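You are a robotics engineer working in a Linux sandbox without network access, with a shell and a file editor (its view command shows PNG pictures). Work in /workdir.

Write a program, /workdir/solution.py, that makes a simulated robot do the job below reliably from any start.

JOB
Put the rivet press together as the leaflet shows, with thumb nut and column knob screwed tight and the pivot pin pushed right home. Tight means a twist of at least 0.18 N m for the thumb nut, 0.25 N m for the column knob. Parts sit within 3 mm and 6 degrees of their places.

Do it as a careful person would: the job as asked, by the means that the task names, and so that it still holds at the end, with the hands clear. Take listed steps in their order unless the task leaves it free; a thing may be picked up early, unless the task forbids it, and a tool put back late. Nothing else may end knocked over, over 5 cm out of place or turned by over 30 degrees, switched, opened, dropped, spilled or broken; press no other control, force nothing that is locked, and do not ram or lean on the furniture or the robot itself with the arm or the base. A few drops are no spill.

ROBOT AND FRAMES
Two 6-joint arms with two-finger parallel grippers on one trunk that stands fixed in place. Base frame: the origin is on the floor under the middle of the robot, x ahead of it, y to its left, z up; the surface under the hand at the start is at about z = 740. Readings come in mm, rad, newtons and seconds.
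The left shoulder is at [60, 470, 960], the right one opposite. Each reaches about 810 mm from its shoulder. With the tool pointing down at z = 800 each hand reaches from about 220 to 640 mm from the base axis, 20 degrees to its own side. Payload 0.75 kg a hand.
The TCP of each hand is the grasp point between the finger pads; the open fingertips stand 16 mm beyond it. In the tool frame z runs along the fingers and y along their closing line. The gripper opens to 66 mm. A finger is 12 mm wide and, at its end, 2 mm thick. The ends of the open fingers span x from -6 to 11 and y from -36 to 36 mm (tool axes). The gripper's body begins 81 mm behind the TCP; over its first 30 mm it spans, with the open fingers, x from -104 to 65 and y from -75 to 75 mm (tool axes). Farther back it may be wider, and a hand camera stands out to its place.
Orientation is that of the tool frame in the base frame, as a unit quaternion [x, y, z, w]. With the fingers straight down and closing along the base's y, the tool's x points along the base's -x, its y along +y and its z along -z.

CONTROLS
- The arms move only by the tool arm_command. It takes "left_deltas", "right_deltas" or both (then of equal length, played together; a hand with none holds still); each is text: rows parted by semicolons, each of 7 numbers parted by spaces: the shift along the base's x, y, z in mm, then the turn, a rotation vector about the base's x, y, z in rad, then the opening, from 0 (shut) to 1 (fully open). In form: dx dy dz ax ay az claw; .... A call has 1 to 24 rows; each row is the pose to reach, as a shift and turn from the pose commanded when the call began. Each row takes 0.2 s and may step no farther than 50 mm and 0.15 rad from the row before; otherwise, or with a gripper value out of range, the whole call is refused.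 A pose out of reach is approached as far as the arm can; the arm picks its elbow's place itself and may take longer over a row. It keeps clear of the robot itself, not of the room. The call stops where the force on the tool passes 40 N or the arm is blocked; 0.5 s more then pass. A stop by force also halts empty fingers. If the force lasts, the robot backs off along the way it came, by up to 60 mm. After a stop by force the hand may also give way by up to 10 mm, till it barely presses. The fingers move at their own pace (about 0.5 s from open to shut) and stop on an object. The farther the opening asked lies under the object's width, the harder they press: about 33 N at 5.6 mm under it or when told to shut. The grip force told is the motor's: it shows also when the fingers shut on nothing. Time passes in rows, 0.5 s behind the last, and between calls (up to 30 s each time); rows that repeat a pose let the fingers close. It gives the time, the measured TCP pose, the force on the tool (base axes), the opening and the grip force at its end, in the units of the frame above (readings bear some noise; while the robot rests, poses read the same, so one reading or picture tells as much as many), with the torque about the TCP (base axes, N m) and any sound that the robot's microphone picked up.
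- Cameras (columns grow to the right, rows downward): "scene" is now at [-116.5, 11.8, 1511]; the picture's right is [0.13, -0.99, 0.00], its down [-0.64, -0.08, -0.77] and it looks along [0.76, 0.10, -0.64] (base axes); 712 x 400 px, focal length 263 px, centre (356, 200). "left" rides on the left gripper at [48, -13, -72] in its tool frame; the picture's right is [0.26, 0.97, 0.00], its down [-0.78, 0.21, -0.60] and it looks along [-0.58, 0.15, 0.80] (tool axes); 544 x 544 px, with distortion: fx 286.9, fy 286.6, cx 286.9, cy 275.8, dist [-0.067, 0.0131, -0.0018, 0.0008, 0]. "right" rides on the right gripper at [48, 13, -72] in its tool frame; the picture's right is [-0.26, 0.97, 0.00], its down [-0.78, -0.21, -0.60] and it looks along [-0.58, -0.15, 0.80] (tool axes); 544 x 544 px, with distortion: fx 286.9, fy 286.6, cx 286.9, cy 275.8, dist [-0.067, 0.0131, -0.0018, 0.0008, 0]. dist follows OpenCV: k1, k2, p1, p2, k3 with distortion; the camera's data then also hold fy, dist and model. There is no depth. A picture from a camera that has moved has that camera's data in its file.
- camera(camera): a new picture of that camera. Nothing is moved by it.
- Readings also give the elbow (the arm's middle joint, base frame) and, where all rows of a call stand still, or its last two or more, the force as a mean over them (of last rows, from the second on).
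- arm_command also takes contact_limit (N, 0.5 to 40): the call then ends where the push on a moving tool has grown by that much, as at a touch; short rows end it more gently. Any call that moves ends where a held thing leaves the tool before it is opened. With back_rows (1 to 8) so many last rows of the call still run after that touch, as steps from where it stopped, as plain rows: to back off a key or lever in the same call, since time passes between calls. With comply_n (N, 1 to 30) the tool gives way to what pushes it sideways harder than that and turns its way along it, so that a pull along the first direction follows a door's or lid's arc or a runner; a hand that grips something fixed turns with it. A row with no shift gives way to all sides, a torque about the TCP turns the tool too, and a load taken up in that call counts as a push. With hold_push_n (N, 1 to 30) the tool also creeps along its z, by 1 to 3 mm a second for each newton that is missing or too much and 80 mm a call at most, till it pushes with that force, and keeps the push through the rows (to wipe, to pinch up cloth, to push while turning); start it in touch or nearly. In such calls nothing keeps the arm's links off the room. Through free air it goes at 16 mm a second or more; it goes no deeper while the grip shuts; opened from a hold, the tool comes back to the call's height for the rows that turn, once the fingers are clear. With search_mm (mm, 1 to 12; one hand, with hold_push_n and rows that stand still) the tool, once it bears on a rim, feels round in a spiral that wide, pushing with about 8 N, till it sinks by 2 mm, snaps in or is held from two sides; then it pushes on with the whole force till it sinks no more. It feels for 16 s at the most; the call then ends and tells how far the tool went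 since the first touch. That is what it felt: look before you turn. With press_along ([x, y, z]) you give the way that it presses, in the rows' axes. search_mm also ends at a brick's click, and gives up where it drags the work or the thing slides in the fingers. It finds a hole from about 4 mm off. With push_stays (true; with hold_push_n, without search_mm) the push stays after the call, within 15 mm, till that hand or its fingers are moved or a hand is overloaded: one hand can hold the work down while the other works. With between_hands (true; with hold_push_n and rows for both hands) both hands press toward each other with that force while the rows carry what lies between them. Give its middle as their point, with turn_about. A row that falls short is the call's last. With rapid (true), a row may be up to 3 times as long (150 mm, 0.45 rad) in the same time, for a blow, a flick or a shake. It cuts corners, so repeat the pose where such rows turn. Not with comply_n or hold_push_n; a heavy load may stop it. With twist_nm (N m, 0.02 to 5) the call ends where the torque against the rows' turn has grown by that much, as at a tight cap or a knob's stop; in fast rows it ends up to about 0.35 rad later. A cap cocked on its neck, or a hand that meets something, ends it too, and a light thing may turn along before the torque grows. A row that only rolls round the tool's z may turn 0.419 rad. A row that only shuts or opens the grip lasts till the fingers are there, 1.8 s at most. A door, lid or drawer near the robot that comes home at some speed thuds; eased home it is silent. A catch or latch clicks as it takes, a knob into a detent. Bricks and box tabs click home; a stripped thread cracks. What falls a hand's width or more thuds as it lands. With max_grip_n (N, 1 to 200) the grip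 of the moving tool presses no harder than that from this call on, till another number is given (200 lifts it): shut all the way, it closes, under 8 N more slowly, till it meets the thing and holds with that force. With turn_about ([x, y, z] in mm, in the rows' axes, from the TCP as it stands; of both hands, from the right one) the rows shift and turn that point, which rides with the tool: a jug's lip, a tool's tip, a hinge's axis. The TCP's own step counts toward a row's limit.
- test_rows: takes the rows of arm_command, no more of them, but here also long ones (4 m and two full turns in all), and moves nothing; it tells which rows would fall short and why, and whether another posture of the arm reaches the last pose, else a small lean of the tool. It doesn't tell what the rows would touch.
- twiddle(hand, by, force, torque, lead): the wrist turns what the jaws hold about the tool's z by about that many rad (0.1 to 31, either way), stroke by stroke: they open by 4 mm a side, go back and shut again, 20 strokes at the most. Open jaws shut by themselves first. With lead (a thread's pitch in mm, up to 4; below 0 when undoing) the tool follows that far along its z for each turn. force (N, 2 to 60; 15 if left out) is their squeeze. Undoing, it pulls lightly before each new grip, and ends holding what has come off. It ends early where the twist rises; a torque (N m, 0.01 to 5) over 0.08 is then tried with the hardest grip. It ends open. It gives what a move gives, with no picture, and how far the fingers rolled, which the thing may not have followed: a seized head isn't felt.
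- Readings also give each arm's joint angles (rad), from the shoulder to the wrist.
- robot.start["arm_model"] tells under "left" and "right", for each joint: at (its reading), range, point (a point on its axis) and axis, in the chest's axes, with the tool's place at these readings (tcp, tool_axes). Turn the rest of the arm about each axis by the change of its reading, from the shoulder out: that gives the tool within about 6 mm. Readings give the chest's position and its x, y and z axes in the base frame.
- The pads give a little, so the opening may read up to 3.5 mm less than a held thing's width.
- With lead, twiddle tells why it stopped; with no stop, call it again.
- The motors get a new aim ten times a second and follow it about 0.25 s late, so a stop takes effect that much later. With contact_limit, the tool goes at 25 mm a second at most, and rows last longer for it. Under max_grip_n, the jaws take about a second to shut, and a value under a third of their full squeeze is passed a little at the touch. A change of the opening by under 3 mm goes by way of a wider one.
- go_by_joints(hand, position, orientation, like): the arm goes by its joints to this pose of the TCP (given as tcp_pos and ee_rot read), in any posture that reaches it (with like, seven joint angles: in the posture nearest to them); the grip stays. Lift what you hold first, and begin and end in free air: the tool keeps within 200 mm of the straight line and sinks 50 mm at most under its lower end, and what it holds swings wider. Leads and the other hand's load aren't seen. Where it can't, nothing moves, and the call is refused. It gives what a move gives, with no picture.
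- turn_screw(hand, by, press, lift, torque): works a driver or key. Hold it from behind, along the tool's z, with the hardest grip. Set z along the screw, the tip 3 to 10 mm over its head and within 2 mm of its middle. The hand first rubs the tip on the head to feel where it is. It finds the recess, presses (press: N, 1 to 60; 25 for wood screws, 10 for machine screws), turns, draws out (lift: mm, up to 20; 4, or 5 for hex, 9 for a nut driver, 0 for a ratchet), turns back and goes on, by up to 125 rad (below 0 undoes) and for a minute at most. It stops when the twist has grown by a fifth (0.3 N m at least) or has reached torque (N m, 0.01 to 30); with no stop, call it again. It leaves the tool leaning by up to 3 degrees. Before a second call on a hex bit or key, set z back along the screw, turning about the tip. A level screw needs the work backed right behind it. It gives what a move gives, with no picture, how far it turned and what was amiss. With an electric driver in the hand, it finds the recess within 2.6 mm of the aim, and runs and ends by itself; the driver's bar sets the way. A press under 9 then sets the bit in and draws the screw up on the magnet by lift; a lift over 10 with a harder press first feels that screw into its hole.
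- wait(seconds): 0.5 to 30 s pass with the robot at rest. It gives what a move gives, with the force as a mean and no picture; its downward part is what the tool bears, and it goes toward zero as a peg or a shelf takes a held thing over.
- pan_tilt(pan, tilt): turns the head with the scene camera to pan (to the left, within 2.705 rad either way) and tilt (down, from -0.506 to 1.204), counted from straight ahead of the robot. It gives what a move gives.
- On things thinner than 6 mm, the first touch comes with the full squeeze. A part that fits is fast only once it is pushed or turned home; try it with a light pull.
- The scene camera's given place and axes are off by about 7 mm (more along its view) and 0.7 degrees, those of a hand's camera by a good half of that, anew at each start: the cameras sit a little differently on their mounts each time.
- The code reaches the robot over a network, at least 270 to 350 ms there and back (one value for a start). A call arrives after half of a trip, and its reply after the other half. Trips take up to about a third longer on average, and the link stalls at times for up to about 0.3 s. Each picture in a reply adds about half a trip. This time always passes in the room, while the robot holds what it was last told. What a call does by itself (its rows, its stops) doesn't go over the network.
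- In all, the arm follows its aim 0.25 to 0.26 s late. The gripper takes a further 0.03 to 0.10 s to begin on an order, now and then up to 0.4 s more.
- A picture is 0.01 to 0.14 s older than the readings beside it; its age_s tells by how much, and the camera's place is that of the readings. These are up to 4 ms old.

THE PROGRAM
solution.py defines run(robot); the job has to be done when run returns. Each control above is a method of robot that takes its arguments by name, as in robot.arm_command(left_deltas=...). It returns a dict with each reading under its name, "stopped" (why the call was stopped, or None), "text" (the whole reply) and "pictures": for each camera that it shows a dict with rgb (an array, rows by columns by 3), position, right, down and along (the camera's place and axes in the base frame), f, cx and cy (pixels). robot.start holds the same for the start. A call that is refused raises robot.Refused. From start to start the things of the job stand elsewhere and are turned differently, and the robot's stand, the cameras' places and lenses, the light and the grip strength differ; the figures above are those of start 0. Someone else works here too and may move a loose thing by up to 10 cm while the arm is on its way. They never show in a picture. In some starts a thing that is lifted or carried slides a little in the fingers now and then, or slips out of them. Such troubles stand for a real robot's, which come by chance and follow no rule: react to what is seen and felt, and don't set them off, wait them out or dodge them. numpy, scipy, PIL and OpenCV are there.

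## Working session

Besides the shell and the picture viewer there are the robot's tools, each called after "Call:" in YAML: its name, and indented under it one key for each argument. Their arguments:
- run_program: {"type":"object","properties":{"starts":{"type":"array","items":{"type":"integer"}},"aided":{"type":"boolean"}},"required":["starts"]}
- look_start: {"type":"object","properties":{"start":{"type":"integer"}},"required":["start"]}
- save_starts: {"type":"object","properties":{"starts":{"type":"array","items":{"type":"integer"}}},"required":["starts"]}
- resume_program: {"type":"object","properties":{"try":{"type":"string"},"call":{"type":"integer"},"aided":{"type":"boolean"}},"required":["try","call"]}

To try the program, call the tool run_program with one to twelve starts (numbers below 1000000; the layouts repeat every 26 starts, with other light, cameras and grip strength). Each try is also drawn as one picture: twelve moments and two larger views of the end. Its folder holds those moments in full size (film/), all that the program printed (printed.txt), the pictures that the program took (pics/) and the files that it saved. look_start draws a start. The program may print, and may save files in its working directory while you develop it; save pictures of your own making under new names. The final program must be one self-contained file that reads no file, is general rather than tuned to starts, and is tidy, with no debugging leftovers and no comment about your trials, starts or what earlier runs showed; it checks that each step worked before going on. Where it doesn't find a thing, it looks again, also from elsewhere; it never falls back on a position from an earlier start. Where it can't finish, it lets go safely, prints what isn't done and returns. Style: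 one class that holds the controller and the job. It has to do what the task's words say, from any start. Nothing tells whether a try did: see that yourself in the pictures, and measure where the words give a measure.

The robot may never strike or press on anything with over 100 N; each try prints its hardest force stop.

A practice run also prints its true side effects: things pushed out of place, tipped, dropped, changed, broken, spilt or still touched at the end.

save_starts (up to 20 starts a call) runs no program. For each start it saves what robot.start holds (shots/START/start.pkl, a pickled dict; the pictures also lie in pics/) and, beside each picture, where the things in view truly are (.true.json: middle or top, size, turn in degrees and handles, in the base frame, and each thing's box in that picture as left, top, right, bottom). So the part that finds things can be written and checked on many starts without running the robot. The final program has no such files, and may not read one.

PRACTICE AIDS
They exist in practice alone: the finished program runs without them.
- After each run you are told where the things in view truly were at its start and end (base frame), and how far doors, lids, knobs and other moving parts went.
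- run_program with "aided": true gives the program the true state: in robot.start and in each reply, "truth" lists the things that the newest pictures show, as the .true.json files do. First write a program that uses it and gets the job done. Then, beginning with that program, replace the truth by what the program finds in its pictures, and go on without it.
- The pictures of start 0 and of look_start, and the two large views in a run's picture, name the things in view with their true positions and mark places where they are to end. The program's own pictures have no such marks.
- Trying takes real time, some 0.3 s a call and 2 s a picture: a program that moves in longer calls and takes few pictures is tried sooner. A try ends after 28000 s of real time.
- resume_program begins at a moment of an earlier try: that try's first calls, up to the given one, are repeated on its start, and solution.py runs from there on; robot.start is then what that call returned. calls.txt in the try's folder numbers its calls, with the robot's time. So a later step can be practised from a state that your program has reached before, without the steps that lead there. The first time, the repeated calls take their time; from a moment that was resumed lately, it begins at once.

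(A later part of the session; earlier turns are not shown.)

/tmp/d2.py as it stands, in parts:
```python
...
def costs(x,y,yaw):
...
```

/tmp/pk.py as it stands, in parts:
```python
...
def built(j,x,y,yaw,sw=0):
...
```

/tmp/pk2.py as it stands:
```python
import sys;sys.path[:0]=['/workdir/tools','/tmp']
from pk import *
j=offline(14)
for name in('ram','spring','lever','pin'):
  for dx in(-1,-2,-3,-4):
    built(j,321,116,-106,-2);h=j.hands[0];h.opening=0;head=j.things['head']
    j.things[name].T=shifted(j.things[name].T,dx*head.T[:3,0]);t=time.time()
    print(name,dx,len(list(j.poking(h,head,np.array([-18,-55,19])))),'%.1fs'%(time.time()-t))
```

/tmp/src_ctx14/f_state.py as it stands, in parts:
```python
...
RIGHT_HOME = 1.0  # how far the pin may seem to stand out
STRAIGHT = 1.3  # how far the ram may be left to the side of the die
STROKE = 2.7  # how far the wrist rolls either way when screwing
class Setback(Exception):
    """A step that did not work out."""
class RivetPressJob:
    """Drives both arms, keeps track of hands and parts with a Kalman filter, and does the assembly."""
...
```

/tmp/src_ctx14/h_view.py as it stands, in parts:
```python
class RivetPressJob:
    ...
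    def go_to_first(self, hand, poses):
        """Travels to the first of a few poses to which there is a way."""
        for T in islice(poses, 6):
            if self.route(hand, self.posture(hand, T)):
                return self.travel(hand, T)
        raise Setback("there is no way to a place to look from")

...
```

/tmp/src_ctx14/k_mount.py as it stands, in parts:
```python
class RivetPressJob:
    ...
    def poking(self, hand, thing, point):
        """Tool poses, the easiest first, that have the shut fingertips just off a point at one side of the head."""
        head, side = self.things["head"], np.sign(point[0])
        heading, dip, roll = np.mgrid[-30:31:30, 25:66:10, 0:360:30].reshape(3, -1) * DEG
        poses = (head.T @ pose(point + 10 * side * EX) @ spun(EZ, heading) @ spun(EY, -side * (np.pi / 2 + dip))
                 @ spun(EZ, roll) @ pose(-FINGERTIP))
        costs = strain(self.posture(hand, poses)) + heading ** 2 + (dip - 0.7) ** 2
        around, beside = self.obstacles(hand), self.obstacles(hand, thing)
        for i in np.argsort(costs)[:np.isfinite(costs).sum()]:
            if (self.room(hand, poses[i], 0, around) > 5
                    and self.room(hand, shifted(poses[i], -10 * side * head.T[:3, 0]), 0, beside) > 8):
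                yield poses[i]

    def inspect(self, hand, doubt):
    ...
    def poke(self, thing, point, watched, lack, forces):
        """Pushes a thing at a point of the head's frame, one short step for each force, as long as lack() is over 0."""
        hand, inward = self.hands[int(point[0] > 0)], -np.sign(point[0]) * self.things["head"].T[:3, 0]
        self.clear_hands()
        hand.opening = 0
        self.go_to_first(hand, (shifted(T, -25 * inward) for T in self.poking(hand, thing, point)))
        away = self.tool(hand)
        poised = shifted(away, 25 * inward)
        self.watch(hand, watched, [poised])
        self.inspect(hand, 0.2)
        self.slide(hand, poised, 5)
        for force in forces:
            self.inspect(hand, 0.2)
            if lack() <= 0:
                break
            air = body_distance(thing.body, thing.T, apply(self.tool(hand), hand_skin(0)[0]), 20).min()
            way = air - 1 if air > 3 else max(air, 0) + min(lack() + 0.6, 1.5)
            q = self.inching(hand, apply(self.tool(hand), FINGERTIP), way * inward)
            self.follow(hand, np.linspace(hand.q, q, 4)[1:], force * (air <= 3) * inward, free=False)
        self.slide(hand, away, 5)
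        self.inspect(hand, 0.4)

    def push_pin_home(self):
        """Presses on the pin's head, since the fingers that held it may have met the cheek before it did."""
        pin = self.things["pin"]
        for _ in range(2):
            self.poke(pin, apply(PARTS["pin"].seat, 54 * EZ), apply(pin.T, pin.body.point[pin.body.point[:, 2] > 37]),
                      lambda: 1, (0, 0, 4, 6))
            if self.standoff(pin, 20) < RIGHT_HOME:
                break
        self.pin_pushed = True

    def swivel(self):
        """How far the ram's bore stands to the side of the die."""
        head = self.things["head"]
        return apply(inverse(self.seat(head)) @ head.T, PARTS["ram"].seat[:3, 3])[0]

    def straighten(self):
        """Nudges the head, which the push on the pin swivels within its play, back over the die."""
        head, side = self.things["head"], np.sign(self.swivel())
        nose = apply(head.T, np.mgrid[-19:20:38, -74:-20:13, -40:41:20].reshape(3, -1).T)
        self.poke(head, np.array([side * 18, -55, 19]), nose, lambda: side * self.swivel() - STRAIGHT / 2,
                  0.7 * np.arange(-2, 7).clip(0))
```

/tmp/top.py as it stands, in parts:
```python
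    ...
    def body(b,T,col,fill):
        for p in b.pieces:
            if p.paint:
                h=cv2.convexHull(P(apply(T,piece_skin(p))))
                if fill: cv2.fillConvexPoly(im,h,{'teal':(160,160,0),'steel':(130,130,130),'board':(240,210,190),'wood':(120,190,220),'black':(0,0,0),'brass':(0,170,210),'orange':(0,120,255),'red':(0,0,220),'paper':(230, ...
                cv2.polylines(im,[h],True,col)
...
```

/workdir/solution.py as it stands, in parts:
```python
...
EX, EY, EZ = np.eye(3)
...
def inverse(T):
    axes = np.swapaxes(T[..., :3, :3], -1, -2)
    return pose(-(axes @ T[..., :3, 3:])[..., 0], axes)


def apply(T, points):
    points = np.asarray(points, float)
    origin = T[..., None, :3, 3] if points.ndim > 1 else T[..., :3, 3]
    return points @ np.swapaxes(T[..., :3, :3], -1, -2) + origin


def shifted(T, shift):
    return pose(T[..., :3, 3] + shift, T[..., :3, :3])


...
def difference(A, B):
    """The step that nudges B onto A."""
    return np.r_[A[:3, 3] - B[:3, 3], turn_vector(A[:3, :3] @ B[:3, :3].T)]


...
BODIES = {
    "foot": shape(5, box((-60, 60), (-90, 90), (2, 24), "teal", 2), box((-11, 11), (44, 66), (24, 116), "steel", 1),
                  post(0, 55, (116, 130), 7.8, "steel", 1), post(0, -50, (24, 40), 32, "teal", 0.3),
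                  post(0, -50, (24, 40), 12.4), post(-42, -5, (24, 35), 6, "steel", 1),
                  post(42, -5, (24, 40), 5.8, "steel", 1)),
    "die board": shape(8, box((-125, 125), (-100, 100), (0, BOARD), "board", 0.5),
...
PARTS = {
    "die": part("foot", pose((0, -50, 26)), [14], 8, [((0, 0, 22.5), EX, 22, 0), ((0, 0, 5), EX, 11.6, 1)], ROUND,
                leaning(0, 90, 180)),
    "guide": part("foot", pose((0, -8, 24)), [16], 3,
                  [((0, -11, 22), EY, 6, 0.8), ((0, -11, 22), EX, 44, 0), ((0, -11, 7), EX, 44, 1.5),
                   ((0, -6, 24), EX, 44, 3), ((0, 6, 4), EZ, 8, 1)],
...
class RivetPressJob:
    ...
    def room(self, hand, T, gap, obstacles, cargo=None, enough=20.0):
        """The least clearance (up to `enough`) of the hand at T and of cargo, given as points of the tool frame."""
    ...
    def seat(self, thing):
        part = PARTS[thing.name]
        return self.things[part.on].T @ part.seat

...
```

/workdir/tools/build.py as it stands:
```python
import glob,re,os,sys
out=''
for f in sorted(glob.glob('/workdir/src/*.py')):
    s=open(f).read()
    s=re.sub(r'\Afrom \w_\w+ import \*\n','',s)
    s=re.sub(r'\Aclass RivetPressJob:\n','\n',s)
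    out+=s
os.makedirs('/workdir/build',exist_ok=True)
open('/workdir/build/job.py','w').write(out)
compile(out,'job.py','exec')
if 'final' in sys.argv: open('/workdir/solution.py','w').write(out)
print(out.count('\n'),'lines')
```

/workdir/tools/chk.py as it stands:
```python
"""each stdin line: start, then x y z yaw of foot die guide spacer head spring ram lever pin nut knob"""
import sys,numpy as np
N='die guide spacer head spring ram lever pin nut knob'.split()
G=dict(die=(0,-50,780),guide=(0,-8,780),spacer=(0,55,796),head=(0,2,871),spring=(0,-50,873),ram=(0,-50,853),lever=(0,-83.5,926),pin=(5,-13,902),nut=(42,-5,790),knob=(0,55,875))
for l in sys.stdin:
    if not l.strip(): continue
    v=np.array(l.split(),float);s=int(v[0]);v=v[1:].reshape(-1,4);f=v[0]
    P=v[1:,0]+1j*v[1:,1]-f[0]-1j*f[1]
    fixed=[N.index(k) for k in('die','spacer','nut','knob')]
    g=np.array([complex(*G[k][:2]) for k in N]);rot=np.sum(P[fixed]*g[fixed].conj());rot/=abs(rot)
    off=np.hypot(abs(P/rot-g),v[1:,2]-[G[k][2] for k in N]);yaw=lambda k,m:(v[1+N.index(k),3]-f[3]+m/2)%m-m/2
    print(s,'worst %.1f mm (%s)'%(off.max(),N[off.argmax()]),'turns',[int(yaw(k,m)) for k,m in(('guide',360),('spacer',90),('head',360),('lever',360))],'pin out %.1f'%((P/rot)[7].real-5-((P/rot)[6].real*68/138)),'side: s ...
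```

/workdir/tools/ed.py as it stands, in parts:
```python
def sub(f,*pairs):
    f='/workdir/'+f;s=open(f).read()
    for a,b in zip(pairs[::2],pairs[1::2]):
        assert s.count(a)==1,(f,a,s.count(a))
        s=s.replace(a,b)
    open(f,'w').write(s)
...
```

```bash
cd /workdir; python3 - <<'E'
import sys;sys.path[:0]=['/workdir/tools']
from ed import *
sub('src/f_state.py','STRAIGHT = 1.3  # how far the ram may be left to the side of the die','STRAIGHT = 1.1  # how far ram and lever may be left to the side of their places')
sub('src/h_view.py','raise Setback("there is no way to a place to look from")','raise Setback("the " + hand.name + " hand cannot get to any of the places that would do")')
sub('src/k_mount.py',
'''        for i in np.argsort(costs)[:np.isfinite(costs).sum()]:
            if (self.room(hand, poses[i], 0, around) > 5
                    and self.room(hand, shifted(poses[i], -10 * side * head.T[:3, 0]), 0, beside) > 8):
                yield poses[i]
''',
'''        for i in np.flatnonzero(np.isfinite(costs)):
            berth = self.room(hand, shifted(poses[i], -10 * side * head.T[:3, 0]), 0, beside, enough=8)
            costs[i] += 8 - berth if berth > 0 and self.room(hand, poses[i], 0, around) > 5 else np.inf
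        return poses[np.argsort(costs)[:np.isfinite(costs).sum()]]
''',
'max(air, 0) + min(lack() + 0.6, 1.5)','max(air, 0) + min(lack(), 1.5)',
'lambda: 1, (0, 0, 4, 6))','lambda: 2, (0, 0, 4, 6))',
'''        """How far the ram's bore stands to the side of the die."""
        head = self.things["head"]
        return apply(inverse(self.seat(head)) @ head.T, PARTS["ram"].seat[:3, 3])[0]
''',
'''        """The mean of how far ram and lever stand to the side of their places, as the head is turned on its column."""
        head, lever = self.things["head"], self.things["lever"]
        middle = (PARTS["ram"].seat[:3, 3] + apply(inverse(head.T) @ lever.T, lever.body.middle)) / 2
        angle = (inverse(self.seat(head)) @ head.T)[1, 0]
        return angle * (PARTS["head"].lead[1] - middle[1]) + middle[0].clip(-0.6, 0.6)
''',
'''lambda: side * self.swivel() - STRAIGHT / 2,
                  0.7 * np.arange(-2, 7).clip(0))''','''lambda: side * self.swivel() - STRAIGHT / 2,
                  0.6 * np.arange(-2, 11).clip(0))''')
E
python3 tools/build.py final; python3 tools/lint.py | grep -v "unused local"; awk 'length>120' solution.py; diff build/good_049.py solution.py
cat >> /tmp/pk2.py <<'E'
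for name in('ram','spring'):
  for dx in(-6,-8):
    built(j,321,116,-106,-2);h=j.hands[0];h.opening=0;head=j.things['head']
    j.things[name].T=shifted(j.things[name].T,dx*head.T[:3,0]);t=time.time()
    print(name,dx,len(list(j.poking(h,head,np.array([-18,-55,19])))),'%.1fs'%(time.time()-t))
for sw in(-2,0,1):
    built(j,321,116,-106,sw);F=inverse(j.things['foot'].T)
    print(sw,j.swivel(),[apply(F@j.things[k].T,BODIES[k].middle)[0] for k in('ram','lever')])
import importlib.util as u
s=u.spec_from_file_location('old','/workdir/build/good_049.py');old=u.module_from_spec(s);s.loader.exec_module(old)
for x,y,yaw in [(321,116,-106),(313,141,-113),(320,126,-94),(330,-101,-75),(315,-101,-64),(323,-119,-82)]:
    built(j,x,y,yaw,-1)
    for h,th,p in((1,'pin',apply(PARTS['pin'].seat,54*EZ)),(0,'head',np.array([-18,-55,19])),(1,'head',np.array([18,-55,19]))):
        a=j.poking(j.hands[h],j.things[th],p);b=next(old.RivetPressJob.poking(j,j.hands[h],j.things[th],p))
        print(y,h,th,len(a),'same best' if np.allclose(a[0],b) else 'differs '+d6(difference(a[0],b)))
E
python3 /tmp/pk2.py
```

```text
2414 lines
unused {'solid', 'ys', 'zs'}
unknown attrs set() unused methods {'worth', 'assemble', 'cost', 'weak', 'sights_at', '__init__', 'refined', 'nearness'}
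1004c1004
< STRAIGHT = 1.3  # how far the ram may be left to the side of the die
---
> STRAIGHT = 1.1  # how far ram and lever may be left to the side of their places
1463c1463
<         raise Setback("there is no way to a place to look from")
---
>         raise Setback("the " + hand.name + " hand cannot get to any of the places that would do")
2121,2124c2121,2124
<         for i in np.argsort(costs)[:np.isfinite(costs).sum()]:
<             if (self.room(hand, poses[i], 0, around) > 5
<                     and self.room(hand, shifted(poses[i], -10 * side * head.T[:3, 0]), 0, beside) > 8):
<                 yield poses[i]
---
>         for i in np.flatnonzero(np.isfinite(costs)):
>             berth = self.room(hand, shifted(poses[i], -10 * side * head.T[:3, 0]), 0, beside, enough=8)
>             costs[i] += 8 - berth if berth > 0 and self.room(hand, poses[i], 0, around) > 5 else np.inf
>         return poses[np.argsort(costs)[:np.isfinite(costs).sum()]]
2146c2146
<             way = air - 1 if air > 3 else max(air, 0) + min(lack() + 0.6, 1.5)
---
>             way = air - 1 if air > 3 else max(air, 0) + min(lack(), 1.5)
2157c2157
<                       lambda: 1, (0, 0, 4, 6))
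---
>                       lambda: 2, (0, 0, 4, 6))
2163,2165c2163,2167
<         """How far the ram's bore stands to the side of the die."""
<         head = self.things["head"]
<         return apply(inverse(self.seat(head)) @ head.T, PARTS["ram"].seat[:3, 3])[0]
---
>         """The mean of how far ram and lever stand to the side of their places, as the head is turned on its column."""
>         head, lever = self.things["head"], self.things["lever"]
>         middle = (PARTS["ram"].seat[:3, 3] + apply(inverse(head.T) @ lever.T, lever.body.middle)) / 2
>         angle = (inverse(self.seat(head)) @ head.T)[1, 0]
>         return angle * (PARTS["head"].lead[1] - middle[1]) + middle[0].clip(-0.6, 0.6)
2172c2174
<                   0.7 * np.arange(-2, 7).clip(0))
---
>                   0.6 * np.arange(-2, 11).clip(0))
ram -1 125 0.7s
ram -2 125 0.6s
ram -3 123 0.5s
ram -4 121 0.5s
spring -1 130 0.6s
spring -2 130 0.5s
spring -3 126 0.6s
spring -4 122 0.5s
lever -1 129 0.6s
lever -2 129 0.6s
lever -3 129 0.6s
lever -4 127 0.5s
pin -1 130 0.5s
pin -2 130 0.5s
pin -3 128 0.5s
pin -4 126 0.5s
ram -6 119 0.6s
ram -8 93 0.5s
spring -6 109 0.5s
spring -8 90 0.5s
-2 -4.241236011495146 [np.float64(-3.664447153762609), np.float64(-4.8180248692277)]
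0 -1.4936856938156478e-15 [np.float64(0.0), np.float64(-9.137589570454688e-18)]
1 2.1209410353402602 [np.float64(1.8325026759147818), np.float64(2.4093793947657476)]
116 1 pin 143 same best
116 0 head 130 same best
116 1 head 66 same best
141 1 pin 142 same best
141 0 head 140 same best
141 1 head 72 same best
126 1 pin 154 same best
126 0 head 108 same best
126 1 head 88 same best
-101 1 pin 166 same best
-101 0 head 84 same best
-101 1 head 104 same best
-101 1 pin 166 same best
-101 0 head 81 same best
-101 1 head 120 same best
-119 1 pin 156 same best
-119 0 head 105 same best
-119 1 head 89 same best
```

Call:
run_program:
  starts: [136,139,140,141,170,172]

```text
start 136: the program ran to its end; ended at 1634 s after 777 calls; force stops 2, the hardest at 40 N; side effects: none; picture: runs/053_start136/film.png
truly, at the start (base frame, mm): press foot middle [598.0, 55.0, 805.0], turned -88.0 degrees; brass die middle [440.0, 40.0, 754.0], turned -23.0 degrees; edge guide middle [474.0, 484.0, 762.0], turned 89.0 degrees; column spacer middle [671.0, 230.0, 776.0], turned 109.0 degrees; press head middle [550.0, -55.0, 793.0], turned 100.0 degrees; return spring middle [582.0, -344.0, 753.0], turned 170.0 degrees; press ram middle [535.0, -363.0, 785.0], turned -163.0 degrees; press lever middle [543.0, -245.0, 785.0], turned -90.0 degrees; pivot pin middle [478.0, -159.0, 765.0], turned 162.0 degrees; thumb nut middle [546.0, 316.0, 767.0], turned -130.0 degrees; column knob middle [588.0, 208.0, 764.0], turned 14.0 degrees; die board middle [543.0, 330.0, 750.0], turned -90.0 degrees; ram board middle [543.0, -170.0, 759.0], turned -90.0 degrees
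truly, at the end (base frame, mm): press foot middle [317.0, 121.0, 805.0], turned -102.0 degrees; brass die middle [268.0, 131.0, 780.0], turned -28.0 degrees; edge guide middle [309.0, 123.0, 780.0], turned -102.0 degrees; column spacer middle [371.0, 109.0, 796.0], turned -11.0 degrees; press head middle [318.0, 120.0, 871.0], turned -101.0 degrees; return spring middle [267.0, 130.0, 873.0], turned 104.0 degrees; press ram middle [268.0, 130.0, 853.0], turned 132.0 degrees; press lever middle [235.0, 137.0, 926.0], turned -101.0 degrees; pivot pin middle [302.0, 118.0, 902.0], turned 169.0 degrees; thumb nut middle [304.0, 81.0, 790.0], turned -46.0 degrees; column knob middle [371.0, 110.0, 875.0], turned 64.0 degrees; die board middle [543.0, 330.0, 750.0], turned -90.0 degrees; ram board middle [540.0, -170.0, 759.0], turned -90.0 degrees
The press is assembled.

start 139: the program ran to its end; ended at 2057 s after 953 calls; force stops 0; side effects: none; picture: runs/053_start139/film.png
truly, at the start (base frame, mm): press foot middle [425.0, -41.0, 805.0], turned 86.0 degrees; brass die middle [528.0, 136.0, 763.0], turned -122.0 degrees; edge guide middle [419.0, 222.0, 762.0], turned -55.0 degrees; column spacer middle [566.0, 411.0, 772.0], turned 104.0 degrees; press head middle [371.0, -302.0, 784.0], turned -151.0 degrees; return spring middle [612.0, -58.0, 753.0], turned 75.0 degrees; press ram middle [672.0, -319.0, 785.0], turned 137.0 degrees; press lever middle [543.0, -345.0, 785.0], turned -90.0 degrees; pivot pin middle [478.0, -259.0, 765.0], turned 156.0 degrees; thumb nut middle [560.0, 231.0, 767.0], turned -15.0 degrees; column knob middle [614.0, 128.0, 764.0], turned 127.0 degrees; ram board middle [543.0, -270.0, 759.0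], turned -90.0 degrees; die board middle [543.0, 230.0, 750.0], turned -90.0 degrees
truly, at the end (base frame, mm): press foot middle [316.0, 106.0, 805.0], turned -105.0 degrees; brass die middle [267.0, 119.0, 780.0], turned 178.0 degrees; edge guide middle [307.0, 108.0, 780.0], turned -105.0 degrees; column spacer middle [369.0, 91.0, 796.0], turned 75.0 degrees; press head middle [317.0, 105.0, 871.0], turned -105.0 degrees; return spring middle [268.0, 118.0, 873.0], turned 71.0 degrees; press ram middle [267.0, 118.0, 853.0], turned 107.0 degrees; press lever middle [235.0, 127.0, 926.0], turned -105.0 degrees; pivot pin middle [301.0, 104.0, 902.0], turned 165.0 degrees; thumb nut middle [300.0, 67.0, 790.0], turned 76.0 degrees; column knob middle [369.0, 92.0, 875.0], turned 164.0 degrees; ram board middle [543.0, -271.0, 759.0], turned -90.0 degrees; die board middle [543.0, 230.0, 750.0], turned -90.0 degrees; navy mesh sample middle [259.0, 705.0, 757.0]
Setback: there is no clear way for the left hand
Setback: stopped in row 1 (left hand): the held thing left the tool; the commanded pose is now the measured one
Setback: the knob has slipped out
Setback: the knob has slipped out
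The press is assembled.

start 140: the program ran to its end; ended at 1437 s after 718 calls; force stops 0; side effects: none; picture: runs/053_start140/film.png
truly, at the start (base frame, mm): press foot middle [392.0, 72.0, 805.0], turned -117.0 degrees; brass die middle [408.0, 409.0, 754.0], turned 76.0 degrees; edge guide middle [383.0, 278.0, 756.0], turned -150.0 degrees; column spacer middle [467.0, 459.0, 781.0], turned -45.0 degrees; press head middle [607.0, 81.0, 784.0], turned -12.0 degrees; return spring middle [543.0, -99.0, 762.0], turned 127.0 degrees; press ram middle [496.0, -362.0, 785.0], turned -4.0 degrees; press lever middle [543.0, -245.0, 785.0], turned -90.0 degrees; pivot pin middle [478.0, -159.0, 765.0], turned 156.0 degrees; thumb nut middle [512.0, 250.0, 767.0], turned 138.0 degrees; column knob middle [569.0, 365.0, 764.0], turned 52.0 degrees; die board middle [554.0, 352.0, 750.0], turned -91.0 degrees; ram board middle [543.0, -170.0, 759.0], turned -90.0 degrees
truly, at the end (base frame, mm): press foot middle [317.0, 106.0, 805.0], turned -116.0 degrees; brass die middle [272.0, 127.0, 780.0], turned 21.0 degrees; edge guide middle [309.0, 110.0, 780.0], turned -116.0 degrees; column spacer middle [366.0, 82.0, 796.0], turned -26.0 degrees; press head middle [318.0, 105.0, 871.0], turned -117.0 degrees; return spring middle [271.0, 128.0, 873.0], turned 161.0 degrees; press ram middle [272.0, 128.0, 853.0], turned -46.0 degrees; press lever middle [242.0, 144.0, 926.0], turned -117.0 degrees; pivot pin middle [302.0, 108.0, 902.0], turned -26.0 degrees; thumb nut middle [294.0, 70.0, 790.0], turned -135.0 degrees; column knob middle [366.0, 82.0, 875.0], turned 124.0 degrees; die board middle [554.0, 352.0, 750.0],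 turned -91.0 degrees; ram board middle [543.0, -170.0, 759.0], turned -90.0 degrees
The press is assembled.

start 141: the program ran to its end; ended at 1717 s after 814 calls; force stops 0; side effects: none; picture: runs/053_start141/film.png
truly, at the start (base frame, mm): press foot middle [583.0, 70.0, 805.0], turned -4.0 degrees; brass die middle [387.0, 441.0, 754.0], turned -68.0 degrees; edge guide middle [534.0, 329.0, 765.0], turned -140.0 degrees; column spacer middle [429.0, 151.0, 772.0], turned 98.0 degrees; press head middle [354.0, -34.0, 784.0], turned 11.0 degrees; return spring middle [342.0, -141.0, 753.0], turned 171.0 degrees; press ram middle [622.0, -98.0, 794.0], turned 127.0 degrees; press lever middle [543.0, -245.0, 785.0], turned -90.0 degrees; pivot pin middle [478.0, -159.0, 765.0], turned 158.0 degrees; thumb nut middle [607.0, 233.0, 767.0], turned 170.0 degrees; column knob middle [671.0, 308.0, 755.0], turned 40.0 degrees; die board middle [530.0, 330.0, 750.0], turned -86.0 degrees; ram board middle [543.0, -170.0, 759.0], turned -90.0 degrees
truly, at the end (base frame, mm): press foot middle [327.0, 118.0, 805.0], turned -99.0 degrees; brass die middle [277.0, 125.0, 780.0], turned -120.0 degrees; edge guide middle [319.0, 119.0, 780.0], turned -98.0 degrees; column spacer middle [381.0, 109.0, 796.0], turned 171.0 degrees; press head middle [328.0, 117.0, 871.0], turned -99.0 degrees; return spring middle [276.0, 125.0, 873.0], turned -156.0 degrees; press ram middle [277.0, 126.0, 853.0], turned 153.0 degrees; press lever middle [244.0, 131.0, 926.0], turned -100.0 degrees; pivot pin middle [312.0, 115.0, 902.0], turned 170.0 degrees; thumb nut middle [315.0, 77.0, 790.0], turned -102.0 degrees; column knob middle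 [381.0, 109.0, 875.0], turned -69.0 degrees; die board middle [530.0, 330.0, 750.0], turned -86.0 degrees; ram board middle [541.0, -171.0, 759.0], turned -90.0 degrees
Setback: the thumb nut is not where it should be
The press is assembled.

start 170: the program ran to its end; ended at 1416 s after 664 calls; force stops 0; side effects: none; picture: runs/053_start170/film.png
truly, at the start (base frame, mm): press foot middle [475.0, 62.0, 805.0], turned -80.0 degrees; brass die middle [526.0, 461.0, 754.0], turned 4.0 degrees; edge guide middle [508.0, 353.0, 771.0], turned -37.0 degrees; column spacer middle [626.0, 111.0, 772.0], turned -46.0 degrees; press head middle [324.0, -111.0, 784.0], turned 29.0 degrees; return spring middle [554.0, -51.0, 753.0], turned -105.0 degrees; press ram middle [483.0, -334.0, 794.0], turned -78.0 degrees; press lever middle [543.0, -295.0, 785.0], turned -90.0 degrees; pivot pin middle [478.0, -209.0, 765.0], turned 154.0 degrees; thumb nut middle [599.0, 315.0, 767.0], turned -115.0 degrees; column knob middle [637.0, 195.0, 764.0], turned 17.0 degrees; navy mesh sample middle [259.0, 755.0, 757.0]; beige mesh sample middle [537.0, 759.0, 756.0]; ram board middle [543.0, -220.0, 759.0], turned -90.0 degrees
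truly, at the end (base frame, mm): press foot middle [318.0, 119.0, 805.0], turned -108.0 degrees; brass die middle [270.0, 134.0, 780.0], turned -57.0 degrees; edge guide middle [310.0, 122.0, 780.0], turned -107.0 degrees; column spacer middle [370.0, 102.0, 796.0], turned -17.0 degrees; press head middle [319.0, 118.0, 871.0], turned -107.0 degrees; return spring middle [269.0, 133.0, 873.0], turned -152.0 degrees; press ram middle [270.0, 133.0, 853.0], turned -169.0 degrees; press lever middle [238.0, 144.0, 926.0], turned -107.0 degrees; pivot pin middle [303.0, 118.0, 902.0], turned 162.0 degrees; thumb nut middle [300.0, 80.0, 790.0], turned -94.0 degrees; column knob middle [370.0, 102.0, 875.0], turned 50.0 degrees; die board middle [543.0, 280.0, 750.0], turned -90.0 degrees; ram board middle [542.0, -220.0, 759.0], turned -90.0 degrees
The press is assembled.

start 172: the program ran to its end; ended at 1180 s after 516 calls; force stops 1, the hardest at 40 N; side effects: none; picture: runs/053_start172/film.png
truly, at the start (base frame, mm): press foot middle [503.0, 45.0, 805.0], turned -88.0 degrees; brass die middle [344.0, 105.0, 754.0], turned -37.0 degrees; edge guide middle [379.0, 226.0, 756.0], turned 35.0 degrees; column spacer middle [500.0, 261.0, 781.0], turned -78.0 degrees; press head middle [534.0, -90.0, 793.0], turned -97.0 degrees; return spring middle [439.0, 151.0, 753.0], turned -6.0 degrees; press ram middle [549.0, -147.0, 794.0], turned 5.0 degrees; press lever middle [512.0, -249.0, 785.0], turned -97.0 degrees; pivot pin middle [459.0, -155.0, 765.0], turned 153.0 degrees; thumb nut middle [583.0, 170.0, 758.0], turned -59.0 degrees; column knob middle [647.0, 154.0, 755.0], turned 48.0 degrees; navy mesh sample middle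 [259.0, 805.0, 757.0]; beige mesh sample middle [538.0, 809.0, 756.0]
truly, at the end (base frame, mm): press foot middle [322.0, 109.0, 805.0], turned -107.0 degrees; brass die middle [274.0, 123.0, 780.0], turned -50.0 degrees; edge guide middle [314.0, 111.0, 780.0], turned -107.0 degrees; column spacer middle [500.0, 261.0, 781.0], turned -78.0 degrees; press head middle [534.0, -90.0, 793.0], turned -97.0 degrees; return spring middle [439.0, 151.0, 753.0], turned -6.0 degrees; press ram middle [549.0, -147.0, 794.0], turned 5.0 degrees; press lever middle [512.0, -249.0, 785.0], turned -97.0 degrees; pivot pin middle [459.0, -155.0, 765.0], turned 153.0 degrees; thumb nut middle [305.0, 70.0, 795.0], turned 163.0 degrees; column knob middle [647.0, 154.0, 755.0], turned 48.0 degrees; die board middle [567.0, 355.0, 750.0], turned -89.0 degrees; ram board middle [522.0, -174.0, 759.0], turned -97.0 degrees
Setback: the die has left its seat
Setback: stopped in row 5 (left hand): the held thing left the tool; the commanded pose is now the measured one
Setback: stopped in row 5 (left hand): the held thing left the tool; the commanded pose is now the measured one
Setback: stopped in row 5 (left hand): the held thing left the tool; the commanded pose is now the measured one
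Setback: stopped in row 5 (left hand): the held thing left the tool; the commanded pose is now the measured one
Setback: stopped in row 5 (left hand): the held thing left the tool; the commanded pose is now the measured one
Setback: stopped in row 5 (left hand): the held thing left the tool; the commanded pose is now the measured one
Setback: stopped in row 5 (left hand): the held thing left the tool; the commanded pose is now the measured one
Setback: stopped in row 5 (left hand): the held thing left the tool; the commanded pose is now the measured one
Setback: stopped in row 5 (left hand): the held thing left the tool; the commanded pose is now the measured one
Setback: stopped in row 5 (left hand): the held thing left the tool; the commanded pose is now the measured one
Setback: stopped in row 4 (left hand): the held thing left the tool; the commanded pose is now the measured one
Setback: stopped in row 5 (left hand): the held thing left the tool; the commanded pose is now the measured one
Setback: stopped in row 5 (left hand): the held thing left the tool; the commanded pose is now the measured one
Setback: stopped in row 5 (left hand): the held thing left the tool; the commanded pose is now the measured one
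Setback: stopped in row 5 (left hand): the held thing left the tool; the commanded pose is now the measured one
Setback: stopped in row 4 (left hand): the held thing left the tool; the commanded pose is now the measured one
Setback: stopped in row 5 (left hand): the held thing left the tool; the commanded pose is now the measured one
Setback: stopped in row 5 (left hand): the held thing left the tool; the commanded pose is now the measured one
Not finished, not mounted: die, thumb nut, spacer, head, knob, spring, ram, lever, pin
```

```bash
cd /workdir; cp solution.py build/v053.py
cat >> data/ends.txt <<E
136 317 121 805 -102 268 131 780 -28 309 123 780 -102 371 109 796 -11 318 120 871 -101 267 130 873 104 268 130 853 132 235 137 926 -101 302 118 902 169 304 81 790 -46 371 110 875 64
139 316 106 805 -105 267 119 780 178 307 108 780 -105 369 91 796 75 317 105 871 -105 268 118 873 71 267 118 853 107 235 127 926 -105 301 104 902 165 300 67 790 76 369 92 875 164
140 317 106 805 -116 272 127 780 21 309 110 780 -116 366 82 796 -26 318 105 871 -117 271 128 873 161 272 128 853 -46 242 144 926 -117 302 108 902 -26 294 70 790 -135 366 82 875 124
141 327 118 805 -99 277 125 780 -120 319 119 780 -98 381 109 796 171 328 117 871 -99 276 125 873 -156 277 126 853 153 244 131 926 -100 312 115 902 170 315 77 790 -102 381 109 875 -69
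170 318 119 805 -108 270 134 780 -57 310 122 780 -107 370 102 796 -17 319 118 871 -107 269 133 873 -152 270 133 853 -169 238 144 926 -107 303 118 902 162 300 80 790 -94 370 102 875 50
E
tail -5 data/ends.txt | python3 tools/chk.py; sed -n 150,330p runs/053_start172/calls.txt | awk '{printf "%s:%s%s ",$1,$2,substr($4,1,1)}'; echo; ls runs/053_start172/pics/*.png | sed 's/.*\///; s/.png//; s/_left/l/; s/_right/r/' | tr '\n' ' '; sed -n 1468,1486p solution.py; sed -n 1776,1870p solution.py; sed -n 1945,2014p solution.py
```

```text
136 worst 1.6 mm (spring) turns [0, 1, 1, 1] pin out 0.5 side: spring 1.4 ram 1.2 lever 1.1 y 121
139 worst 1.4 mm (ram) turns [0, 0, 0, 0] pin out 0.4 side: spring 1.0 ram 1.3 lever 1.0 y 106
140 worst 1.7 mm (lever) turns [0, 0, -1, -1] pin out 0.5 side: spring 0.2 ram -0.2 lever -1.6 y 106
141 worst 1.9 mm (spring) turns [1, 0, 0, -1] pin out 0.2 side: spring 1.2 ram 0.0 lever 0.3 y 118
170 worst 2.0 mm (spring) turns [1, 1, 1, 1] pin out 0.2 side: spring 1.7 ram 1.4 lever 0.8 y 119
150:355.1a 151:355.4c 152:356.1c 153:357.8a 154:359.2a 155:361.7a 156:362.1c 157:362.8c 158:369.0a 159:371.5a 160:371.9c 161:374.7a 162:375.1c 163:377.3a 164:379.2a 165:381.9a 166:382.3c 167:388.5a 168:392.8a 169:394.9a 170:402.2a 171:404.1a 172:404.5c 173:405.2c 174:407.9a 175:409.4a 176:410.9a 177:411.3c 178:411.9c 179:414.5a 180:420.2a 181:420.5c 182:421.2c 183:423.8a 184:425.5a 185:425.9c 186:426.6c 187:428.4a 188:429.8a 189:432.3a 190:432.7c 191:433.5c 192:439.8a 193:441.6a 194:447.5a 195:451.9a 196:452.3c 197:454.6a 198:455.0c 199:457.3a 200:458.8a 201:461.4a 202:461.8c 203:467.5a 204:467.9c 205:470.1a 206:470.4c 207:472.4a 208:473.8a 209:474.9a 210:476.5a 211:479.0a 212:479.4c 213:484.2a 214:484.6c 215:487.0a 216:487.4c 217:489.7a 218:491.2a 219:493.9a 220:494.2c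 221:500.3a 222:502.4a 223:504.2a 224:517.5a 225:519.0a 226:519.3c 227:520.0c 228:522.1a 229:523.6a 230:524.0c 231:524.6c 232:527.1a 233:532.8a 234:533.2c 235:533.9c 236:535.6a 237:539.3a 238:540.5a 239:540.9c 240:541.6c 241:547.5a 242:548.5a 243:550.9a 244:553.3a 245:559.1a 246:563.0a 247:567.1a 248:567.5c 249:571.9a 250:575.9a 251:576.2c 252:578.8a 253:579.2c 254:581.5a 255:582.9a 256:584.8a 257:585.3c 258:587.6a 259:588.7g 260:590.2a 261:594.2a 262:599.5a 263:599.9c 264:605.3a 265:610.1a 266:610.5c 267:613.4a 268:613.7c 269:615.6a 270:617.1a 271:619.0a 272:619.3c 273:621.8a 274:622.9g 275:624.2a 276:628.2a 277:633.4a 278:633.8c 279:639.2a 280:644.1a 281:644.5c 282:647.6a 283:647.9c 284:650.1a 285:651.5a 286:653.6a 287:653.9c 288:656.3a 289:657.4g 290:658.9a 291:662.8a 292:668.1a 293:668.5c 294:673.8a 295:678.5a 296:678.8c 297:681.6a 298:682.0c 299:684.3a 300:685.8a 301:687.7a 302:688.0c 303:690.5a 304:691.5g 305:693.0a 306:697.0a 307:702.1a 308:702.5c 309:708.0a 310:712.9a 311:713.2c 312:715.9a 313:716.3c 314:718.4a 315:719.8a 316:721.7a 317:722.1c 318:724.4a 319:725.6g 320:727.0a 321:731.0a 322:736.2a 323:736.6c 324:742.1a 325:746.9a 326:747.2c 327:750.3a 328:750.6c 329:753.0a 330:754.4a 
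000l 000r 000_scene 007l 009l 012l 014l 017l 020l 022l 025l 030r 033r 035r 038r 040r 043r 045r 048r 054l 056l 061l 064l 066l 073l 076l 078l 086l 089l 091l 100l 103l 105l 113l 117l 119l 121l 123l 126l 128l 130l 133l 136r 138r 141r 143r 145r 147r 150r 152r 156l 158l 162l 167l 168r 172l 173r 176l 177r 181l 182r 186r 187l 190l 193l 197l 204l 205r 209l 210r 214l 215r 218l 219r 223r 224l 230l 232l 236l 238l 240l 247l 249l 251l 255l 262l 263r 266l 267r 271l 272r 276l 277r 286l 289l 291l 295l 302l 305l 307l 311l 318l 321l 323l 327l 334l 337l 339l 343l 350l 353l 355l 359l 366l 369l 371l 375l 382l 385l 387l 391l 397l 401l 403l 407l 413l 416l 418l 423l 429l 432l 434l 438l 445l 448l 450l 454l 460l 464l 466l 470l 476l 479l 481l 485l 492l 495l 497l 501l 507l 510l 513l 517l 523l 526l 528l 532l 538l 542l 544l 548l 554l 557l 559l 563l     def seek_at_seat(self, least):
        """Looks for the first lost part on its way into its seat, where it may have slipped from the fingers."""
        if not set(self.missing()[:1]) & set(self.begun):
            return
        thing = self.things[self.missing()[0]]
        hand, body, part = self.nearer_hand(thing), thing.body, PARTS[thing.name]
        places = shifted(self.seat(thing), np.outer(np.arange(-part.drop, part.depth + 3, 5), self.way_out(thing)))
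        points = apply(places[len(places) // 2], body.point[::len(body.point) // 40 + 1])
        self.go_to_first(hand, self.viewpoints(hand, points, lambda heading, dip, distance: dip + distance / 150,
                                               self.obstacles(hand), self.standing()))
        view, doubt = self.look(hand), np.diag((FOUND_DOUBT / 2) ** 2)
        fits = [fit_pose([view], body, T, doubt, self.standing()) for T in places]
        fits = [fit for fit in fits if fit and fit.share > least / 2 and fit.match > least]
        if fits:
            self.believe(thing, max(fits, key=lambda fit: fit.match + fit.share).T, doubt)
        self.go_home(hand)

    # ------------------------------------------------------------ surveying the table

        return path, clear and not weak(poses[-1]) and np.isfinite(strain(path, JOINTS_SPARE)).all()

    def backed(self, hand, T):
        """A pose behind T at which the open fingers are clear of what they straddle at T."""
        poses, obstacles = T @ pose(np.outer(RUN_UP + np.arange(0, 31, 10), -EZ)), self.obstacles(hand)
        return next((T for T in poses if np.isfinite(strain(self.posture(hand, T), JOINTS_SPARE))
                     and self.room(hand, T, hand.opening, obstacles) >= 12), poses[0])

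    def take_hold(self, hand, thing, grip, width):
        """Comes up to a thing, looking at it on the way, and shuts the fingers on it."""
        hand.opening = min(width + SPARE, FULL_GAP)
        self.travel(hand, self.backed(hand, thing.T @ grip))
        for back, step in ((12, 6), (0, 3)):
            meant = thing.T @ grip
            self.sighted(hand, thing)
            off = difference(thing.T @ grip, meant)
            if norm(off[:3]) > 12 or norm(off[3:]) > 15 * DEG:
                raise Setback("the " + thing.name + " has moved")
            self.slide(hand, thing.T @ grip @ pose(-back * EZ), step)
        for _ in range(2):
            if norm(apply(thing.T @ grip, PAD) - apply(self.tool(hand), PAD)) > 2.5:
                self.slide(hand, thing.T @ grip, 3)
        self.set_gap(hand, 0)
        if not width - 4 < hand.gap < width + 3:
            self.unsettle(thing, 3)
            self.distrust(thing, grip, 1.0)
            raise Setback("the fingers missed the " + thing.name)
        self.squeeze = self.readings[hand.name + "_grasp_force"]

    def pick(self, thing, leg):
        """Takes a part up with the planned grip and measures how it sits in the hand."""
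        hand = leg.hand
        self.go_home(self.other(hand))
        self.believe(thing, thing.T @ leg.twin, self.cov[np.ix_(thing.slots, thing.slots)])
        self.take_hold(hand, thing, leg.grip, leg.width)
        lay = thing.T
        meant, met = (pose(-PAD) @ inverse(T) for T in (leg.grip, inverse(thing.T) @ self.tool(hand)))
        off = difference(met @ inverse(meant), pose()) * (1, 0, 1, 0, 1, 0)
        self.believe(thing, self.tool(hand) @ pose(PAD) @ nudged(pose(), off) @ meant, np.zeros((6, 6)), hand)
        hand.load = thing
        if self.engaged(thing):
            self.back_out(hand)
        else:
            path, _ = self.hoist(hand, thing, self.tool(hand), hand.gap, self.obstacles(hand))
            self.expect_free(self.follow(hand, path, free=False))
        self.check_load(hand, 1.0)
        if body_distance(thing.body, thing.T, PAD + np.outer((0.5, -0.5), hand.gap * EY), 9).min() > 4:
            self.put_down(hand, lay)
            raise Setback("the " + thing.name + " has slid to the fingertips")

    def check_load(self, hand, doubt=0.3):
        """Measures how the held part sits in the hand now."""
        if hand.gap < 2:
            raise Setback("the " + hand.load.name + " has slipped out")
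        self.unsettle(hand.load, doubt)
        return self.sighted(hand, hand.load)

    def carrying(self, hand, T):
        """The tool pose that brings the held part to T."""
        return T @ inverse(hand.load.T)

    def let_go(self, hand, T, spare=SPARE):
        """Opens the fingers around the held part, which is expected at T."""
        self.relax(hand)
        self.set_gap(hand, hand.gap + spare)
        self.believe(hand.load, T, np.diag(np.array([1, 1, 1.5, 0.02, 0.02, 0.02]) ** 2))
        hand.load = None

    def draw_back(self, hand):
        self.slide(hand, self.backed(hand, self.tool(hand)), 6)

    def put_down(self, hand, T):
        """Lowers the held part onto the table and lets it go."""
        thing = hand.load
        self.travel(hand, self.carrying(hand, shifted(T, RUN_UP * EZ)))
        for height, step in ((14, 8), (4, 4)):
            with suppress(Setback):
                self.check_load(hand)
            self.slide(hand, self.carrying(hand, shifted(T, height * EZ)), step)
        self.bear(hand, self.carrying(hand, shifted(T, -1.0 * EZ)))
        now = self.place(thing)
        self.let_go(hand, shifted(T, (now - T)[:3, 3] * (1, 1, 0)))
        self.draw_back(hand)
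        self.sighted(hand, thing)

    def set_aside(self, thing, reserved):
        """Moves a part clear of the reserved places; tells whether there was a grip for that."""
        leg = self.plan_aside(thing, reserved)
        if leg:
            self.pick(thing, leg)
            self.put_down(leg.hand, leg.stop.T @ leg.turn)
        return bool(leg)

    # ------------------------------------------------------------ mounting

    def centred(self, hand, leg, height):
        """A posture close by that has the held part's leading end on its line, at a height over its seat."""
        thing = hand.load
        now, miss, _ = self.misfit(thing, leg)
        lead = apply(self.place(thing) @ inverse(leg.turn), PARTS[thing.name].lead)
        return self.inching(hand, lead, (height - now) * self.way_out(thing) - miss)

    def line_up(self, hand, leg, rim):
        """Brings the held part to just over a rim."""
        self.review(hand, leg, 0.3)
        height, miss, askew = self.misfit(hand.load, leg)
        if height > rim + 16 or norm(miss) > 2 or norm(askew) > 1.2 * DEG:
            self.slide(hand, self.station(hand, leg, rim + 11), 4)
        for above in (6.5, 3):
            self.expect_free(self.follow(hand, np.linspace(hand.q, self.centred(hand, leg, rim + above), 4)[1:]))
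        self.review(hand, leg, 0.2)

    def push(self, thing):
        return -PARTS[thing.name].push * self.way_out(thing)

    def rub(self, hand, leg, reach):
        """Presses the held part on and circles it inward, with the wrist alone."""
        q = self.centred(hand, leg, self.misfit(hand.load, leg)[0] - 1)
        radius = reach / TOOL_LENGTH * np.interp(SCAN, (0, 0.7, 2, 2 * np.pi), (0, 1, 1, 0))
        path = np.tile(q, (len(SCAN), 1))
        path[:, 3] += radius * np.cos(3 * SCAN) / np.sin(q[4])
        path[:, 4] += radius * np.sin(3 * SCAN)
        self.follow(hand, path, self.push(hand.load), free=False)

    def swing(self, hand, leg):
        """Presses the held part on and swings it a little about its leading end."""
        thing = hand.load
        pivot = pose(apply(self.seat(thing), PARTS[thing.name].lead))
        poses = (pivot @ spun(self.way_out(thing), 2.5 * DEG * np.sin(SCAN)) @ inverse(pivot)
                 @ self.station(hand, leg, self.misfit(thing, leg)[0] - 1))
        self.follow(hand, self.posture(hand, poses), self.push(thing), free=False)

    def enter(self, hand, leg, rim):
        """Works the held part's leading end past a rim; tells whether it went."""
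        thing, part = hand.load, PARTS[hand.load.name]
        self.line_up(hand, leg, rim)
        now, under = self.misfit(thing, leg)[0], rim - (1.0 if part.twist else 1.5) + part.slack
        leeway = 8 if len(part.rims) > 1 else 4 - part.slack / 2
        first, last = (self.centred(hand, leg, height) for height in (now - 0.5, min(now, rim) - 1))
        self.follow(hand, [first, *np.linspace(first, last, 4)], self.push(thing) / 2, free=False)
        for reach in (1.3, 2.2):
            if self.misfit(thing, leg)[0] > under:
                self.rub(hand, leg, reach)
            if self.review(hand, leg) < under and norm(self.misfit(thing, leg)[1]) < leeway:
                return True
        now, miss, _ = self.misfit(thing, leg)
        return bool(part.twist) and now < rim + 1.5 and norm(miss) < 2.5

    def feed(self, hand, leg):
        """Moves the entered part on in short steps and works it past snags; tells whether it reached its seat."""
        thing, end, snags = hand.load, leg.stop.drop, 0
        while snags < 4:
            goal = max(self.misfit(thing, leg)[0] - 7, end)
            self.bear(hand, self.station(hand, leg, goal), self.push(thing) * (goal == 0), step=3)
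            if self.misfit(thing, leg)[0] < goal + 4 and goal > end:
                continue
            if self.review(hand, leg) < PARTS[thing.name].home:
                return True
            snags += 1
            if thing.name == "guide":
                self.swing(hand, leg)
            else:
                self.rub(hand, leg, 1.8)
        return False
```

```bash
cd /workdir; python3 - <<'E'
import cv2,numpy as np
d='runs/053_start172/pics/'
ims=[cv2.imread(d+n+'.png')[::-1,::-1].copy() for n in('271_left','276_left','286_left','272_right','277_right','295_left')]
for im,n in zip(ims,('271l','276l','286l','272r','277r','295l')): cv2.putText(im,n,(5,20),0,.7,(0,255,255),2)
cv2.imwrite('v/die172.png',np.vstack([np.hstack(ims[:3]),np.hstack(ims[3:])]))
E
```

```text
(no output)
```

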